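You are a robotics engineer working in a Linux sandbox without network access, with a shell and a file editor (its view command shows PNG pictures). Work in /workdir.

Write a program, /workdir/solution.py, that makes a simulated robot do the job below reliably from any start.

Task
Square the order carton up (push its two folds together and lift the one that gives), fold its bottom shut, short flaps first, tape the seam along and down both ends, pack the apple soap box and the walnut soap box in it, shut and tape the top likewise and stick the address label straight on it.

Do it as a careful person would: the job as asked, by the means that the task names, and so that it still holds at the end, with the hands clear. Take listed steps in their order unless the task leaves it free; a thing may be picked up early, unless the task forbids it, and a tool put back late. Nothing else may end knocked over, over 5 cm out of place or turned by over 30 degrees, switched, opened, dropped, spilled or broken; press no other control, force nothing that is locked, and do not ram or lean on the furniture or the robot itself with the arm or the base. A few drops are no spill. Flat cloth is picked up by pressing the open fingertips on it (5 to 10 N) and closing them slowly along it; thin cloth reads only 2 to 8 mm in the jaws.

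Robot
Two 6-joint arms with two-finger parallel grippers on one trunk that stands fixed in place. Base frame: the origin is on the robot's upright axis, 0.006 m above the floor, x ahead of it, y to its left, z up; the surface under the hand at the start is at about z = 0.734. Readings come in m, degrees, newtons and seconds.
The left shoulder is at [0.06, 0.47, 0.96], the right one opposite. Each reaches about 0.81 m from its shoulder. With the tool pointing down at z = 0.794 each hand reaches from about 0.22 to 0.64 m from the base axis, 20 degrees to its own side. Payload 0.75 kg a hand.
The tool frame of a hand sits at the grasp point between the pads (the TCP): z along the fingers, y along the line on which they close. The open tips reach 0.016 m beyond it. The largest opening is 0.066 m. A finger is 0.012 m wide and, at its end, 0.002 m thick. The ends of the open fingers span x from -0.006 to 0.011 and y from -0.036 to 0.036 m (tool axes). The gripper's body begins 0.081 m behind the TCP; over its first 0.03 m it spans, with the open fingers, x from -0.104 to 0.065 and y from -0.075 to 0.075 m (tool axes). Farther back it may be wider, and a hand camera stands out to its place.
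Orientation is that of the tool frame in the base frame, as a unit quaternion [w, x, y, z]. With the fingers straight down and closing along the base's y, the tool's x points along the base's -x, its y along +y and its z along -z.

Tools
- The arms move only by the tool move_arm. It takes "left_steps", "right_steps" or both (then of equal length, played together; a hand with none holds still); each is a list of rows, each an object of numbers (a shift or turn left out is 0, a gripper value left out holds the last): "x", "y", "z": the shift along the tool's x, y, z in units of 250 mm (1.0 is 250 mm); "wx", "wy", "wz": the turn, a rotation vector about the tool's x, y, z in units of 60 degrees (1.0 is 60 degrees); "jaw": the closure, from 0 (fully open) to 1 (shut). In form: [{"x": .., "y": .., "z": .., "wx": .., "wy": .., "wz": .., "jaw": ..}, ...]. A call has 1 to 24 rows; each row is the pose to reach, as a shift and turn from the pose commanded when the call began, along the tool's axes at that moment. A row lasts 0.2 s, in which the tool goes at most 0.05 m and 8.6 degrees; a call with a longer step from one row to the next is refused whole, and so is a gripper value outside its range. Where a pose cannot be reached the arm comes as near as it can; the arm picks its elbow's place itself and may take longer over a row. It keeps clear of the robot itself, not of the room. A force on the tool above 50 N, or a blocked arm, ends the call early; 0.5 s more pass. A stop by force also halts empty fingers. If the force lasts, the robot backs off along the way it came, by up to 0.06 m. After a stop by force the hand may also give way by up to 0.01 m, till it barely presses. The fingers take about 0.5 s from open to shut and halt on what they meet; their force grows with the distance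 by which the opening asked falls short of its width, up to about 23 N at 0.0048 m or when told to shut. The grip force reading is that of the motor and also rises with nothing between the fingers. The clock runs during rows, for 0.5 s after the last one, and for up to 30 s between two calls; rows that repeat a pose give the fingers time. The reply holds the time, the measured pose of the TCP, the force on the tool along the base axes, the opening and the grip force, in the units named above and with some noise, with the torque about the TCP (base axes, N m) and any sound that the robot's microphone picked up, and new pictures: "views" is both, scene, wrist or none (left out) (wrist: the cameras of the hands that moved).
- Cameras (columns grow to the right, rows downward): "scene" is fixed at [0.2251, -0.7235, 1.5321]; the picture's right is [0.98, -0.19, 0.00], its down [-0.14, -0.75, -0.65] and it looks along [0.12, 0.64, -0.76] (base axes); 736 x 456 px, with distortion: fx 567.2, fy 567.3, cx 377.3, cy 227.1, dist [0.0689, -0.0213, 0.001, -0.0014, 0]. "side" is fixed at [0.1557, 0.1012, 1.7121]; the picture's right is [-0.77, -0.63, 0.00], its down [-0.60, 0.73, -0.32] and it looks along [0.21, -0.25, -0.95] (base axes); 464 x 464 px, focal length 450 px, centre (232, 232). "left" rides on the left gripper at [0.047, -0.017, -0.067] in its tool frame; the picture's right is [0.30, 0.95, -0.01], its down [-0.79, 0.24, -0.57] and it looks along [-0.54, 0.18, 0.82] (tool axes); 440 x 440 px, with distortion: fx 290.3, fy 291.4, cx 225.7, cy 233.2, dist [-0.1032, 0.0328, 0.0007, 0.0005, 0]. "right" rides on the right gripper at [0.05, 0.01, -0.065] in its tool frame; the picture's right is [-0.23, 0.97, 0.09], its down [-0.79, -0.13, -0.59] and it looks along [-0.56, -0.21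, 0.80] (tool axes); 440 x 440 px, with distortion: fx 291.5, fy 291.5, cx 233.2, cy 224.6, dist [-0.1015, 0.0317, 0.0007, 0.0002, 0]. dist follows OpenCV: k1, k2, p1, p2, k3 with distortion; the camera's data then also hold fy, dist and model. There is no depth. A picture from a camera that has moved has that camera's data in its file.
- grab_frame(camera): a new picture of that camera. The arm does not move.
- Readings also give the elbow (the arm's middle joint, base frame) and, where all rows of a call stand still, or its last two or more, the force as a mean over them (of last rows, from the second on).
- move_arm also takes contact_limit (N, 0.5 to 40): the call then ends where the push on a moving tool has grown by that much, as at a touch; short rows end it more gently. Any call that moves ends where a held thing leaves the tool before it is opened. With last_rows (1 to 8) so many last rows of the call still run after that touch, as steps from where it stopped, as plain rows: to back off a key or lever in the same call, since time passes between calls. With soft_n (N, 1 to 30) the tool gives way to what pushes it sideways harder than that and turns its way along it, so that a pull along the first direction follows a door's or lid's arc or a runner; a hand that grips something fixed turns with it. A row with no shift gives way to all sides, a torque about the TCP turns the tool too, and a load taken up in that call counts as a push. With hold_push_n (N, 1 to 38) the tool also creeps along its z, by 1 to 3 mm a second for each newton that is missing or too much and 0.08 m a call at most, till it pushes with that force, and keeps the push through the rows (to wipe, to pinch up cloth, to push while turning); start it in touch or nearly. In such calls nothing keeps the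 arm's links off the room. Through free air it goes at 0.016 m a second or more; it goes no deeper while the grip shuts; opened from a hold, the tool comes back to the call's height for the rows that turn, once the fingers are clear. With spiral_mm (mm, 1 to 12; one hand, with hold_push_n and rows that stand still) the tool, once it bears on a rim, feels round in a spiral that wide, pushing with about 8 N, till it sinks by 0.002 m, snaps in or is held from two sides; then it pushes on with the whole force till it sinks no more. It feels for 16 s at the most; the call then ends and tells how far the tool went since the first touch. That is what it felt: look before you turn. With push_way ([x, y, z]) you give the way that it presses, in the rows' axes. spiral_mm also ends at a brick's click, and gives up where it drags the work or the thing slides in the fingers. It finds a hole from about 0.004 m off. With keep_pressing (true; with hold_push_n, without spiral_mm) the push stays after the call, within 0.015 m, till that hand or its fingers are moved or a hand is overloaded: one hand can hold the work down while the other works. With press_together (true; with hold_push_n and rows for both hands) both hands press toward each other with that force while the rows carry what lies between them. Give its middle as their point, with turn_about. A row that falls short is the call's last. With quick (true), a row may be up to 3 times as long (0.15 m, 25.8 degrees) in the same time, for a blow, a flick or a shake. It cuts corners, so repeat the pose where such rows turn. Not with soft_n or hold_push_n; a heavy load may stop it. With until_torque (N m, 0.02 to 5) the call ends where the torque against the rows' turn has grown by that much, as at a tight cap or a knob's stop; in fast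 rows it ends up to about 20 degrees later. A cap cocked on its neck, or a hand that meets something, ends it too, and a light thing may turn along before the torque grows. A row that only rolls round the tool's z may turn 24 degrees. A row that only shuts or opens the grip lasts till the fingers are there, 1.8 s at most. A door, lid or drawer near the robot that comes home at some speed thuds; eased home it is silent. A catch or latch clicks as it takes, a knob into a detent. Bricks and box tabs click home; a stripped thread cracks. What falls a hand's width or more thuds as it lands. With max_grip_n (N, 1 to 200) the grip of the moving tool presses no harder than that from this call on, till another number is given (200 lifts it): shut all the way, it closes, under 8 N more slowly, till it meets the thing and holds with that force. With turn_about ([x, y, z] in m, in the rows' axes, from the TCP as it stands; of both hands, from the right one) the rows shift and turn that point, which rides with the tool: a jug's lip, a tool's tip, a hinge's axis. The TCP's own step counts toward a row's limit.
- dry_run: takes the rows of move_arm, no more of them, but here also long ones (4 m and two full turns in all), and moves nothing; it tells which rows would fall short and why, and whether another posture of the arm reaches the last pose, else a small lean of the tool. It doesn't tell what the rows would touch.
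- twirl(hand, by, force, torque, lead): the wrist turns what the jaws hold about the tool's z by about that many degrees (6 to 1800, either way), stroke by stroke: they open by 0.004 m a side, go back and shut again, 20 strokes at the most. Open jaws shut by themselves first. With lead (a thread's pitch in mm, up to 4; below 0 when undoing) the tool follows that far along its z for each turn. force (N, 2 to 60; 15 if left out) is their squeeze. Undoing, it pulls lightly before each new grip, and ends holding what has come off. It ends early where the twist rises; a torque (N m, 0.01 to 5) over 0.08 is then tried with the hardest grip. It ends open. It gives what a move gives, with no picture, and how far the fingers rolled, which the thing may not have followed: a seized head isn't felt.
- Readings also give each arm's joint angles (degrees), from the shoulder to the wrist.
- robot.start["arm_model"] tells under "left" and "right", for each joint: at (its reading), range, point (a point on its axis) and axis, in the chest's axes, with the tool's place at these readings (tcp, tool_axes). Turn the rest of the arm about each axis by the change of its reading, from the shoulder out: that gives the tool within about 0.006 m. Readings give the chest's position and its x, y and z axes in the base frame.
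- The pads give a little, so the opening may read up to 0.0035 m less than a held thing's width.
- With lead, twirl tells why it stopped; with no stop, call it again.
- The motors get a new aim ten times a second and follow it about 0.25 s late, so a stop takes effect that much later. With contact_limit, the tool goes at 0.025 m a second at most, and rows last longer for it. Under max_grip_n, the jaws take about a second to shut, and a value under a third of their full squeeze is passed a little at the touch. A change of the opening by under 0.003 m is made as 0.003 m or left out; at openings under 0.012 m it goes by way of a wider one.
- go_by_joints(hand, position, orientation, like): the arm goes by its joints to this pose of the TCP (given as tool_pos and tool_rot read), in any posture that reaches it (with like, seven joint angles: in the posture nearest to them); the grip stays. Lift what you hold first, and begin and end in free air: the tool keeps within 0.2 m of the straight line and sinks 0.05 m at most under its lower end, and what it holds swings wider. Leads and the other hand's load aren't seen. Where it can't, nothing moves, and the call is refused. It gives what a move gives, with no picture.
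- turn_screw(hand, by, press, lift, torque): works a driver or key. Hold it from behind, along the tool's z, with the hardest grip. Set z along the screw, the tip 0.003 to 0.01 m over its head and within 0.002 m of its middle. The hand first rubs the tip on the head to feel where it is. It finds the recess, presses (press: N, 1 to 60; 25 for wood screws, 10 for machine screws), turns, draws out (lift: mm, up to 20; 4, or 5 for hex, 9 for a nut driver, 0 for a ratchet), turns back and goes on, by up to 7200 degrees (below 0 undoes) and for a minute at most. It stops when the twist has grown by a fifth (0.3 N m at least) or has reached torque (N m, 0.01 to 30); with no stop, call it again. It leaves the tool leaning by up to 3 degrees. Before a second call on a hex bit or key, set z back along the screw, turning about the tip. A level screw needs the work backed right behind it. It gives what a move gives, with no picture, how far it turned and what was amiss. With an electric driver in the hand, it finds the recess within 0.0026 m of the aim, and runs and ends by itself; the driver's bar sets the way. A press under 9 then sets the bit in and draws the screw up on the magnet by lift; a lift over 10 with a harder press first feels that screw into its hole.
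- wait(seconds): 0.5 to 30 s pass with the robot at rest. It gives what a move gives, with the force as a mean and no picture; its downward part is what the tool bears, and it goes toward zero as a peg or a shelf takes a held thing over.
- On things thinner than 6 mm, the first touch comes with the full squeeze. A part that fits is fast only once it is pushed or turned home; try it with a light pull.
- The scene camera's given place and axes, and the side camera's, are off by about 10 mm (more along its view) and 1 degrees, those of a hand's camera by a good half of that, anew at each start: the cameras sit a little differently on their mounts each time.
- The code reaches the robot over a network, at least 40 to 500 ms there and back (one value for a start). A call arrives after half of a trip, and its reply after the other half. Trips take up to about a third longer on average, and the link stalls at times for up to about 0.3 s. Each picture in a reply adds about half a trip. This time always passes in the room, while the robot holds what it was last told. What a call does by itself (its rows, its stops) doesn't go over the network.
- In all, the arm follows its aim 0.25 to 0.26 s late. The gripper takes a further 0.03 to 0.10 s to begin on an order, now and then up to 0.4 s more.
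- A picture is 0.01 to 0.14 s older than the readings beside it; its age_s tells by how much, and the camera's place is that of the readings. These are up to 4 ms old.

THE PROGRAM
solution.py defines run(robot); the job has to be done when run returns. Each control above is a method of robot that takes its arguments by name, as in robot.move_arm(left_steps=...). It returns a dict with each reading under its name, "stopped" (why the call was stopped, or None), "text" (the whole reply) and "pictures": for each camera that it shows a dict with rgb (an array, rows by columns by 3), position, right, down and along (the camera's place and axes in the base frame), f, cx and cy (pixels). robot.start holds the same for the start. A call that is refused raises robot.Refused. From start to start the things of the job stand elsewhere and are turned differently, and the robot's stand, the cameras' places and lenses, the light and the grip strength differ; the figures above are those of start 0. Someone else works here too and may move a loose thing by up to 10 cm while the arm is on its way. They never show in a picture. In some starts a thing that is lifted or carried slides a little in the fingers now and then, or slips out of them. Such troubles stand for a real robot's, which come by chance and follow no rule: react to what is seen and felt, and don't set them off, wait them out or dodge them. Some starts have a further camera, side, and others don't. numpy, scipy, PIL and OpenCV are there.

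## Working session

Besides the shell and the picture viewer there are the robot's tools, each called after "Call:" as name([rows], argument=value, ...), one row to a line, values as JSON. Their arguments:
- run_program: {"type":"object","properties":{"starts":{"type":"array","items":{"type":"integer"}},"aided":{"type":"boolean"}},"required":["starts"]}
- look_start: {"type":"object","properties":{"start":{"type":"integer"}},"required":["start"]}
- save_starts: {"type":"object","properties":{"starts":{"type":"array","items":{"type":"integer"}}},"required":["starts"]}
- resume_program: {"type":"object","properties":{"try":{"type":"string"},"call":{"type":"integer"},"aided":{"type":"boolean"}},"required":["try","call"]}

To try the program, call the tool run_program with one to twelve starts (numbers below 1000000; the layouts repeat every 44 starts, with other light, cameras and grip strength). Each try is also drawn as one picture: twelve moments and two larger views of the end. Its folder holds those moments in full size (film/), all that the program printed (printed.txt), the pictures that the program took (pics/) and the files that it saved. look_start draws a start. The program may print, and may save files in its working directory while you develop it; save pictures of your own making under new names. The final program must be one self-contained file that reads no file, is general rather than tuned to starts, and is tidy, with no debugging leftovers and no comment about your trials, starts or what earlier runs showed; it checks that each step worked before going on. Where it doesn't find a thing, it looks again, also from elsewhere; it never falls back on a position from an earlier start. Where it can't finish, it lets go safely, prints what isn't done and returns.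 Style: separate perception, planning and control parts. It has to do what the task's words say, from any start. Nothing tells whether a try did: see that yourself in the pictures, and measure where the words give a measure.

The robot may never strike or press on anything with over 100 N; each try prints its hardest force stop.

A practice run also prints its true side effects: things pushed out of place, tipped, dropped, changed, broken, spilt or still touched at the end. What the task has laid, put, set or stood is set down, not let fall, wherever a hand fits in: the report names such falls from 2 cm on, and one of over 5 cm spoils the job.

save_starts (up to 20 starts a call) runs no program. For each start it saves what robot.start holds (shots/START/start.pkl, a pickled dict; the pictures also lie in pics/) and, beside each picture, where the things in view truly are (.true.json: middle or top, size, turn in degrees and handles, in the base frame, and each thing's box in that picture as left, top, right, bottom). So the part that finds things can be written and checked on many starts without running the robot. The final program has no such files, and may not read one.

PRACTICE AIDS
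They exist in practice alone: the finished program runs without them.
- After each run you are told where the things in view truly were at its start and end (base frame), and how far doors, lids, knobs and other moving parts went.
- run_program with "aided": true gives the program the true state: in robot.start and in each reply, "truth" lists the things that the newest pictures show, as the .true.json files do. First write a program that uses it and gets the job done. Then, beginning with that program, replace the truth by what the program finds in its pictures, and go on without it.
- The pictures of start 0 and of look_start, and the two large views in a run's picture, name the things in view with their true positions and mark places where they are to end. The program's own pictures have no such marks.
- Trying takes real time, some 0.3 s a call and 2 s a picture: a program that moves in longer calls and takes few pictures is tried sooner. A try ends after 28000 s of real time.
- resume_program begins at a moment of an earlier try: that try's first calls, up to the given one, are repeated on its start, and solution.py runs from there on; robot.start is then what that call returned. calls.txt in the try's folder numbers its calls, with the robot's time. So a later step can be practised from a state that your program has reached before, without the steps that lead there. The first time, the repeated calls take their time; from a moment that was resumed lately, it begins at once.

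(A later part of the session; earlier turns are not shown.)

Call:
run_program(starts=[44,73,74,80,62,1], aided=true)

```text
start 44: the program ran to its end; ended at 745 s after 329 calls; force stops 0; side effects: none; picture: runs/086_start44/film.png
truly, at the start (base frame, m): order carton middle [0.43, -0.149, 0.736], turned -96.0 degrees; apple soap box middle [0.237, 0.041, 0.749], turned -89.0 degrees; order carton inside top [0.386, -0.144, 0.813], turned -96.0 degrees; walnut soap box middle [0.324, 0.032, 0.749], turned -99.0 degrees; address label middle [0.444, 0.044, 0.81], turned -102.0 degrees; order carton front bottom flap middle [0.342, -0.139, 0.736], turned to 0.0 degrees (shut 90.0, open 0.0); order carton left bottom flap middle [0.349, -0.105, 0.743], turned to 0.0 degrees (shut 90.0, open 0.0); order carton back bottom flap middle [0.325, -0.288, 0.745], turned to 0.0 degrees (shut 90.0, open 0.0); order carton left wall middle [0.434, -0.114, 0.743], turned to 2.0 degrees (shut 90.0, open 0.0); order carton back wall middle [0.413, -0.298, 0.745], turned to 178.0 degrees (shut 90.0, open 0.0); order carton right bottom flap middle [0.325, -0.323, 0.739], turned to -0.0 degrees (shut 90.0, open 0.0); order carton right wall middle [0.409, -0.333, 0.739], turned to 2.0 degrees (shut 90.0, open 0.0); order carton front top flap middle [0.518, -0.159, 0.736], turned to 0.0 degrees (shut 90.0, open 0.0); order carton left top flap middle [0.518, -0.124, 0.743], turned to 0.0 degrees (shut 90.0, open 0.0); order carton back top flap middle [0.501, -0.308, 0.745], turned to 0.0 degrees (shut 90.0, open 0.0); label feeder middle [0.47, 0.039, 0.772], turned -102.0 degrees
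truly, at the end (base frame, m): order carton middle [0.411, -0.164, 0.736], turned -92.0 degrees; apple soap box middle [0.485, 0.353, 0.749], turned -91.0 degrees; order carton inside top [0.366, -0.162, 0.813], turned -92.0 degrees; walnut soap box middle [0.331, 0.299, 0.749], turned -97.0 degrees; address label middle [0.444, 0.044, 0.81], turned -102.0 degrees; red tape gun middle [0.382, -0.66, 0.763], turned -49.0 degrees; order carton right bottom flap middle [0.318, -0.346, 0.739], turned to -0.0 degrees (shut 90.0, open 0.0); order carton back bottom flap middle [0.316, -0.31, 0.745], turned to 0.0 degrees (shut 90.0, open 0.0); order carton right wall middle [0.403, -0.349, 0.739], turned to 2.0 degrees (shut 90.0, open 0.0); order carton back wall middle [0.405, -0.314, 0.745], turned to 178.0 degrees (shut 90.0, open 0.0); order carton right top flap middle [0.488, -0.353, 0.739], turned to -0.0 degrees (shut 90.0, open 0.0); order carton back top flap middle [0.493, -0.318, 0.745], turned to 0.0 degrees (shut 90.0, open 0.0)
truly, parts that move: order carton front bottom flap turns from 90 (shut) to 0 (open) degrees: 0 at the start, 0 to 0 on the way, -0 at the end; order carton left bottom flap turns from 90 (shut) to 0 (open) degrees: 0 at the start, 0 to 0.5 on the way, 0.4 at the end; order carton back bottom flap turns from 90 (shut) to 0 (open) degrees: 0 at the start, 0 to 0 on the way, 0 at the end; order carton left wall turns from 90 (shut) to 0 (open) degrees: 2 at the start, 2 to 2 on the way, 2 at the end; order carton back wall turns from 90 (shut) to 0 (open) degrees: 178 at the start, 178 to 178 on the way, 178 at the end; order carton right bottom flap turns from 90 (shut) to 0 (open) degrees: -0 at the start, -0 to -0 on the way, -0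 at the end; order carton right wall turns from 90 (shut) to 0 (open) degrees: 2 at the start, 2 to 2 on the way, 2 at the end; order carton front top flap turns from 90 (shut) to 0 (open) degrees: 0 at the start, 0 to 0 on the way, 0 at the end
step 2 Trouble('no way to square the carton up')
step 2 Trouble('no way to square the carton up')
FAILED in step 2 Trouble('no way to square the carton up')
clock 745 calls 329 cpu 212

start 73: the program ran to its end; ended at 1457 s after 694 calls; force stops 0; side effects: none; picture: runs/086_start73/film.png
truly, at the start (base frame, m): apple soap box middle [0.395, 0.217, 0.759], turned -17.0 degrees; order carton inside top [0.464, -0.153, 0.822], turned -120.0 degrees; walnut soap box middle [0.392, 0.091, 0.759], turned 3.0 degrees; address label middle [0.536, 0.128, 0.819], turned -85.0 degrees; order carton back bottom flap middle [0.35, -0.261, 0.755], turned to 0.0 degrees (shut 90.0, open 0.0); order carton front bottom flap middle [0.426, -0.131, 0.746], turned to 0.0 degrees (shut 90.0, open 0.0); order carton left bottom flap middle [0.447, -0.103, 0.752], turned to 0.0 degrees (shut 90.0, open 0.0); order carton back wall middle [0.427, -0.305, 0.755], turned to 178.0 degrees (shut 90.0, open 0.0); order carton left wall middle [0.52, -0.145, 0.752], turned to 2.0 degrees (shut 90.0, open 0.0); label feeder middle [0.561, 0.13, 0.781], turned -85.0 degrees; order carton back top flap middle [0.504, -0.35, 0.755], turned to 0.0 degrees (shut 90.0, open 0.0); order carton left top flap middle [0.593, -0.188, 0.752], turned to 0.0 degrees (shut 90.0, open 0.0); order carton front top flap middle [0.579, -0.22, 0.746], turned to 0.0 degrees (shut 90.0, open 0.0)
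truly, at the end (base frame, m): order carton middle [0.46, -0.047, 0.796], turned -41.0 degrees; address label middle [0.403, -0.099, 0.848], turned -130.0 degrees
truly, parts that move: order carton back bottom flap turns from 90 (shut) to 0 (open) degrees: 0 at the start, 0 to 91.2 on the way, 90.2 at the end; order carton front bottom flap turns from 90 (shut) to 0 (open) degrees: 0 at the start, 0 to 91.2 on the way, 90.2 at the end; order carton left bottom flap turns from 90 (shut) to 0 (open) degrees: 0 at the start, 0 to 155.9 on the way, 89.9 at the end; order carton back wall turns from 90 (shut) to 0 (open) degrees: 178 at the start, 45 to 178 on the way, 90.1 at the end; order carton left wall turns from 90 (shut) to 0 (open) degrees: 2 at the start, 2 to 135 on the way, 89.9 at the end; order carton back top flap turns from 90 (shut) to 0 (open) degrees: 0 at the start, -0.8 to 90.9 on the way, 90.8 at the end; order carton left top flap turns from 90 (shut) to 0 (open) degrees: 0 at the start, 0 to 143.2 on the way, 96.5 at the end; order carton front top flap turns from 90 (shut) to 0 (open) degrees: 0 at the start, -0.8 to 90.9 on the way, 90.7 at the end
clock 1456 calls 694 cpu 123

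start 74: the program ran to its end; ended at 1396 s after 797 calls; force stops 0; side effects: apple soap box was let fall 4 cm into its place; picture: runs/086_start74/film.png
truly, at the start (base frame, m): order carton middle [0.488, -0.145, 0.738], turned -100.0 degrees; apple soap box middle [0.449, 0.081, 0.751], turned -37.0 degrees; order carton inside top [0.445, -0.137, 0.815], turned -100.0 degrees; walnut soap box middle [0.598, -0.018, 0.751], turned 172.0 degrees; address label middle [0.593, 0.104, 0.812], turned -89.0 degrees; order carton front bottom flap middle [0.401, -0.129, 0.738], turned to 0.0 degrees (shut 90.0, open 0.0); order carton left bottom flap middle [0.411, -0.095, 0.745], turned to 0.0 degrees (shut 90.0, open 0.0); order carton back bottom flap middle [0.374, -0.276, 0.747], turned to 0.0 degrees (shut 90.0, open 0.0); order carton right bottom flap middle [0.371, -0.312, 0.741], turned to -0.0 degrees (shut 90.0, open 0.0); order carton left wall middle [0.495, -0.111, 0.745], turned to 2.0 degrees (shut 90.0, open 0.0); order carton back wall middle [0.461, -0.293, 0.747], turned to 178.0 degrees (shut 90.0, open 0.0); order carton right wall middle [0.455, -0.327, 0.741], turned to 2.0 degrees (shut 90.0, open 0.0); label feeder middle [0.619, 0.104, 0.774], turned -89.0 degrees; order carton left top flap middle [0.578, -0.126, 0.745], turned to 0.0 degrees (shut 90.0, open 0.0); order carton front top flap middle [0.576, -0.161, 0.738], turned to 0.0 degrees (shut 90.0, open 0.0); order carton back top flap middle [0.549, -0.309, 0.747], turned to 0.0 degrees (shut 90.0, open 0.0)
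truly, at the end (base frame, m): order carton middle [0.47, -0.014, 0.789], turned -42.0 degrees; apple soap box middle [0.561, 0.237, 0.751], turned -36.0 degrees; address label middle [0.412, -0.066, 0.841], turned -132.0 degrees; red tape gun middle [0.499, -0.555, 0.765], turned -40.0 degrees
truly, parts that move: order carton front bottom flap turns from 90 (shut) to 0 (open) degrees: 0 at the start, 0 to 90.8 on the way, 90.3 at the end; order carton left bottom flap turns from 90 (shut) to 0 (open) degrees: 0 at the start, 0 to 155.8 on the way, 90.5 at the end; order carton back bottom flap turns from 90 (shut) to 0 (open) degrees: 0 at the start, 0 to 90.8 on the way, 90.2 at the end; order carton right bottom flap turns from 90 (shut) to 0 (open) degrees: -0 at the start, -0 to 156.2 on the way, 90 at the end; order carton left wall turns from 90 (shut) to 0 (open) degrees: 2 at the start, 2 to 135 on the way, 90.4 at the end; order carton back wall turns from 90 (shut) to 0 (open) degrees: 178 at the start, 45 to 178 on the way, 89.6 at the end; order carton right wall turns from 90 (shut) to 0 (open) degrees: 2 at the start, 2 to 135 on the way, 90.4 at the end; order carton left top flap turns from 90 (shut) to 0 (open) degrees: 0 at the start, 0 to 155.7 on the way, 96.7 at the end
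step 5 Trouble("the tape doesn't run off in one piece")
step 8 Trouble('stopped in row 5 (left hand): the held thing left the tool; the commanded pose is now the m
clock 1396 calls 797 cpu 170

start 80: the program ran to its end; ended at 1107 s after 653 calls; force stops 0; side effects: order gun is still touched; picture: runs/086_start80/film.png
truly, at the start (base frame, m): order carton middle [0.471, -0.101, 0.744], turned -106.0 degrees; apple soap box middle [0.36, 0.147, 0.757], turned -54.0 degrees; order carton inside top [0.428, -0.089, 0.82], turned -106.0 degrees; walnut soap box middle [0.48, 0.194, 0.757], turned 95.0 degrees; address label middle [0.584, 0.181, 0.817], turned -89.0 degrees; order carton back bottom flap middle [0.345, -0.221, 0.753], turned to 0.0 degrees (shut 90.0, open 0.0); order carton back wall middle [0.431, -0.245, 0.753], turned to 178.0 degrees (shut 90.0, open 0.0); order carton front bottom flap middle [0.386, -0.077, 0.744], turned to 0.0 degrees (shut 90.0, open 0.0); order carton left bottom flap middle [0.399, -0.044, 0.75], turned to 0.0 degrees (shut 90.0, open 0.0); order carton left wall middle [0.481, -0.067, 0.75], turned to 2.0 degrees (shut 90.0, open 0.0); order carton back top flap middle [0.517, -0.269, 0.753], turned to 0.0 degrees (shut 90.0, open 0.0); label feeder middle [0.61, 0.182, 0.779], turned -89.0 degrees; order carton front top flap middle [0.557, -0.125, 0.744], turned to 0.0 degrees (shut 90.0, open 0.0); order carton left top flap middle [0.563, -0.09, 0.75], turned to 0.0 degrees (shut 90.0, open 0.0); red tape gun middle [0.493, -0.475, 0.771], turned -11.0 degrees
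truly, at the end (base frame, m): order carton middle [0.465, -0.051, 0.794], turned -43.0 degrees; address label middle [0.584, 0.181, 0.817], turned -89.0 degrees; red tape gun middle [0.582, -0.208, 1.112], turned -56.0 degrees; order carton right top flap middle [0.468, -0.157, 0.835], turned to 98.9 degrees (shut 90.0, open 0.0); order carton front top flap middle [0.44, -0.079, 0.844], turned to 90.9 degrees (shut 90.0, open 0.0); order carton back top flap middle [0.387, -0.135, 0.844], turned to 90.9 degrees (shut 90.0, open 0.0); order carton right wall middle [0.495, -0.183, 0.794], turned to 90.2 degrees (shut 90.0, open 0.0); order carton left top flap middle [0.358, -0.057, 0.835], turned to 99.6 degrees (shut 90.0, open 0.0); order carton back wall middle [0.361, -0.164, 0.794], turned to 89.8 degrees (shut 90.0, open 0.0); carton leaflet middle [0.836, -0.173, 0.875], turned -89.0 degrees; order carton left wall middle [0.331, -0.031, 0.794], turned to 90.2 degrees (shut 90.0, open 0.0)
truly, parts that move: order carton back bottom flap turns from 90 (shut) to 0 (open) degrees: 0 at the start, 0 to 90.9 on the way, 90.2 at the end; order carton back wall turns from 90 (shut) to 0 (open) degrees: 178 at the start, 45 to 178 on the way, 89.8 at the end; order carton front bottom flap turns from 90 (shut) to 0 (open) degrees: 0 at the start, 0 to 91 on the way, 90.3 at the end; order carton left bottom flap turns from 90 (shut) to 0 (open) degrees: 0 at the start, 0 to 156.6 on the way, 90 at the end; order carton left wall turns from 90 (shut) to 0 (open) degrees: 2 at the start, 2 to 135 on the way, 90.2 at the end; order carton back top flap turns from 90 (shut) to 0 (open) degrees: 0 at the start, -0.3 to 91 on the way, 90.9 at the end; order carton front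 top flap turns from 90 (shut) to 0 (open) degrees: 0 at the start, 0 to 90.9 on the way, 90.9 at the end; order carton left top flap turns from 90 (shut) to 0 (open) degrees: 0 at the start, 0 to 156.1 on the way, 99.6 at the end
step 11 Trouble("the tape gun's roller doesn't get on")
step 11 Trouble("the tape gun's roller doesn't get on")
FAILED in step 11 Trouble('an arm is not where it should be')
clock 1106 calls 653 cpu 123

start 62: the program ran to its end; ended at 1485 s after 805 calls; force stops 0; side effects: none; picture: runs/086_start62/film.png
truly, at the start (base frame, m): order carton middle [0.282, -0.131, 0.742], turned -73.0 degrees; apple soap box middle [0.24, 0.169, 0.755], turned -157.0 degrees; order carton inside top [0.24, -0.144, 0.819], turned -73.0 degrees; walnut soap box middle [0.337, 0.15, 0.755], turned 108.0 degrees; address label middle [0.47, 0.073, 0.816], turned -66.0 degrees; order carton left wall middle [0.272, -0.098, 0.749], turned to 2.0 degrees (shut 90.0, open 0.0); order carton left top flap middle [0.353, -0.072, 0.749], turned to 0.0 degrees (shut 90.0, open 0.0); order carton front top flap middle [0.367, -0.104, 0.742], turned to 0.0 degrees (shut 90.0, open 0.0); label feeder middle [0.494, 0.083, 0.778], turned -66.0 degrees; order carton back wall middle [0.327, -0.274, 0.751], turned to 178.0 degrees (shut 90.0, open 0.0); order carton left bottom flap middle [0.191, -0.123, 0.749], turned to 0.0 degrees (shut 90.0, open 0.0); order carton back top flap middle [0.412, -0.248, 0.751], turned to 0.0 degrees (shut 90.0, open 0.0); order carton front bottom flap middle [0.198, -0.158, 0.742], turned to 0.0 degrees (shut 90.0, open 0.0); order carton back bottom flap middle [0.242, -0.301, 0.751], turned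 to 0.0 degrees (shut 90.0, open 0.0); carton leaflet middle [0.691, -0.242, 0.873], turned -93.0 degrees
truly, at the end (base frame, m): order carton middle [0.419, -0.073, 0.793], turned -49.0 degrees; address label middle [0.36, -0.126, 0.845], turned -143.0 degrees; red tape gun middle [0.406, -0.494, 0.769], turned -17.0 degrees; order carton back wall middle [0.308, -0.18, 0.793], turned to 92.6 degrees (shut 90.0, open 0.0); order carton back top flap middle [0.337, -0.154, 0.843], turned to 90.4 degrees (shut 90.0, open 0.0); order carton right top flap middle [0.411, -0.183, 0.837], turned to 93.2 degrees (shut 90.0, open 0.0)
truly, parts that move: order carton left wall turns from 90 (shut) to 0 (open) degrees: 2 at the start, 2 to 135 on the way, 87.4 at the end; order carton left top flap turns from 90 (shut) to 0 (open) degrees: 0 at the start, 0 to 155.9 on the way, 93 at the end; order carton front top flap turns from 90 (shut) to 0 (open) degrees: 0 at the start, -1.6 to 90.4 on the way, 90.4 at the end; order carton back wall turns from 90 (shut) to 0 (open) degrees: 178 at the start, 45 to 178 on the way, 92.6 at the end; order carton left bottom flap turns from 90 (shut) to 0 (open) degrees: 0 at the start, 0 to 155.4 on the way, 89.8 at the end; order carton back top flap turns from 90 (shut) to 0 (open) degrees: 0 at the start, -1.6 to 90.4 on the way, 90.4 at the end; order carton front bottom flap turns from 90 (shut) to 0 (open) degrees: 0 at the start, 0 to 90.4 on the way, 90 at the end; order carton back bottom flap turns from 90 (shut) to 0 (open) degrees: 0 at the start, 0 to 90.4 on the way, 90.2 at the end
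step 5 Trouble("the tape doesn't run off in one piece")
clock 1485 calls 805 cpu 198

start 1: the program ran to its end; ended at 1382 s after 696 calls; force stops 0; side effects: none; picture: runs/086_start1/film.png
truly, at the start (base frame, m): order carton middle [0.388, -0.271, 0.732], turned -81.0 degrees; apple soap box middle [0.37, -0.017, 0.745], turned 113.0 degrees; order carton inside top [0.344, -0.278, 0.809], turned -81.0 degrees; walnut soap box middle [0.532, 0.147, 0.745], turned -14.0 degrees; address label middle [0.585, -0.018, 0.805], turned -75.0 degrees; order carton left wall middle [0.383, -0.237, 0.739], turned to 2.0 degrees (shut 90.0, open 0.0); order carton left top flap middle [0.467, -0.224, 0.739], turned to 0.0 degrees (shut 90.0, open 0.0); order carton front top flap middle [0.476, -0.258, 0.732], turned to 0.0 degrees (shut 90.0, open 0.0); order carton left bottom flap middle [0.299, -0.249, 0.739], turned to 0.0 degrees (shut 90.0, open 0.0); order carton back wall middle [0.411, -0.419, 0.741], turned to 178.0 degrees (shut 90.0, open 0.0); order carton front bottom flap middle [0.301, -0.285, 0.732], turned to 0.0 degrees (shut 90.0, open 0.0); order carton back top flap middle [0.499, -0.406, 0.741], turned to 0.0 degrees (shut 90.0, open 0.0); order carton back bottom flap middle [0.323, -0.433, 0.741], turned to 0.0 degrees (shut 90.0, open 0.0); order carton right wall middle [0.416, -0.454, 0.735], turned to 2.0 degrees (shut 90.0, open 0.0); order carton right top flap middle [0.5, -0.442, 0.735], turned to -0.0 degrees (shut 90.0, open 0.0); label feeder middle [0.61, -0.011, 0.768], turned -75.0 degrees
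truly, at the end (base frame, m): order carton middle [0.425, -0.063, 0.783], turned -40.0 degrees; address label middle [0.375, -0.122, 0.835], turned -129.0 degrees; red tape gun middle [0.533, -0.64, 0.759], turned 29.0 degrees; order carton back wall middle [0.333, -0.186, 0.783], turned to 92.6 degrees (shut 90.0, open 0.0); order carton back top flap middle [0.357, -0.156, 0.833], turned to 90.4 degrees (shut 90.0, open 0.0)
truly, parts that move: order carton left wall turns from 90 (shut) to 0 (open) degrees: 2 at the start, 2 to 135 on the way, 87.4 at the end; order carton left top flap turns from 90 (shut) to 0 (open) degrees: 0 at the start, 0 to 155.7 on the way, 93 at the end; order carton front top flap turns from 90 (shut) to 0 (open) degrees: 0 at the start, -2.6 to 90.4 on the way, 90.3 at the end; order carton left bottom flap turns from 90 (shut) to 0 (open) degrees: 0 at the start, 0 to 155.8 on the way, 89.8 at the end; order carton back wall turns from 90 (shut) to 0 (open) degrees: 178 at the start, 45 to 178 on the way, 92.6 at the end; order carton front bottom flap turns from 90 (shut) to 0 (open) degrees: 0 at the start, 0 to 90.4 on the way, 90 at the end; order carton back top flap turns from 90 (shut) to 0 (open) degrees: 0 at the start, -0.7 to 90.4 on the way, 90.4 at the end; order carton back bottom flap turns from 90 (shut) to 0 (open) degrees: 0 at the start, 0 to 90.4 on the way, 90 at the end
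clock 1382 calls 696 cpu 116
```

```bash
cd /workdir && wc -l src/*.py && ls runs | tail -20
```

```text
   177 src/10_geometry.py
   104 src/20_robot.py
   225 src/30_vision.py
   207 src/40_things.py
   255 src/50_perception.py
   263 src/60_planning.py
   113 src/65_skills.py
   268 src/66_skills2.py
   183 src/68_places.py
   194 src/70_control.py
   231 src/80_job.py
   353 src/85_steps.py
    21 src/90_run.py
  2594 total
080_start24
080_start3
080_start6
080_start9
081_start27
082_start1
082_start10
082_start11
082_start2
082_start4
082_start7
083_start1
084_start1
085_start2
086_start1
086_start44
086_start62
086_start73
086_start74
086_start80
```

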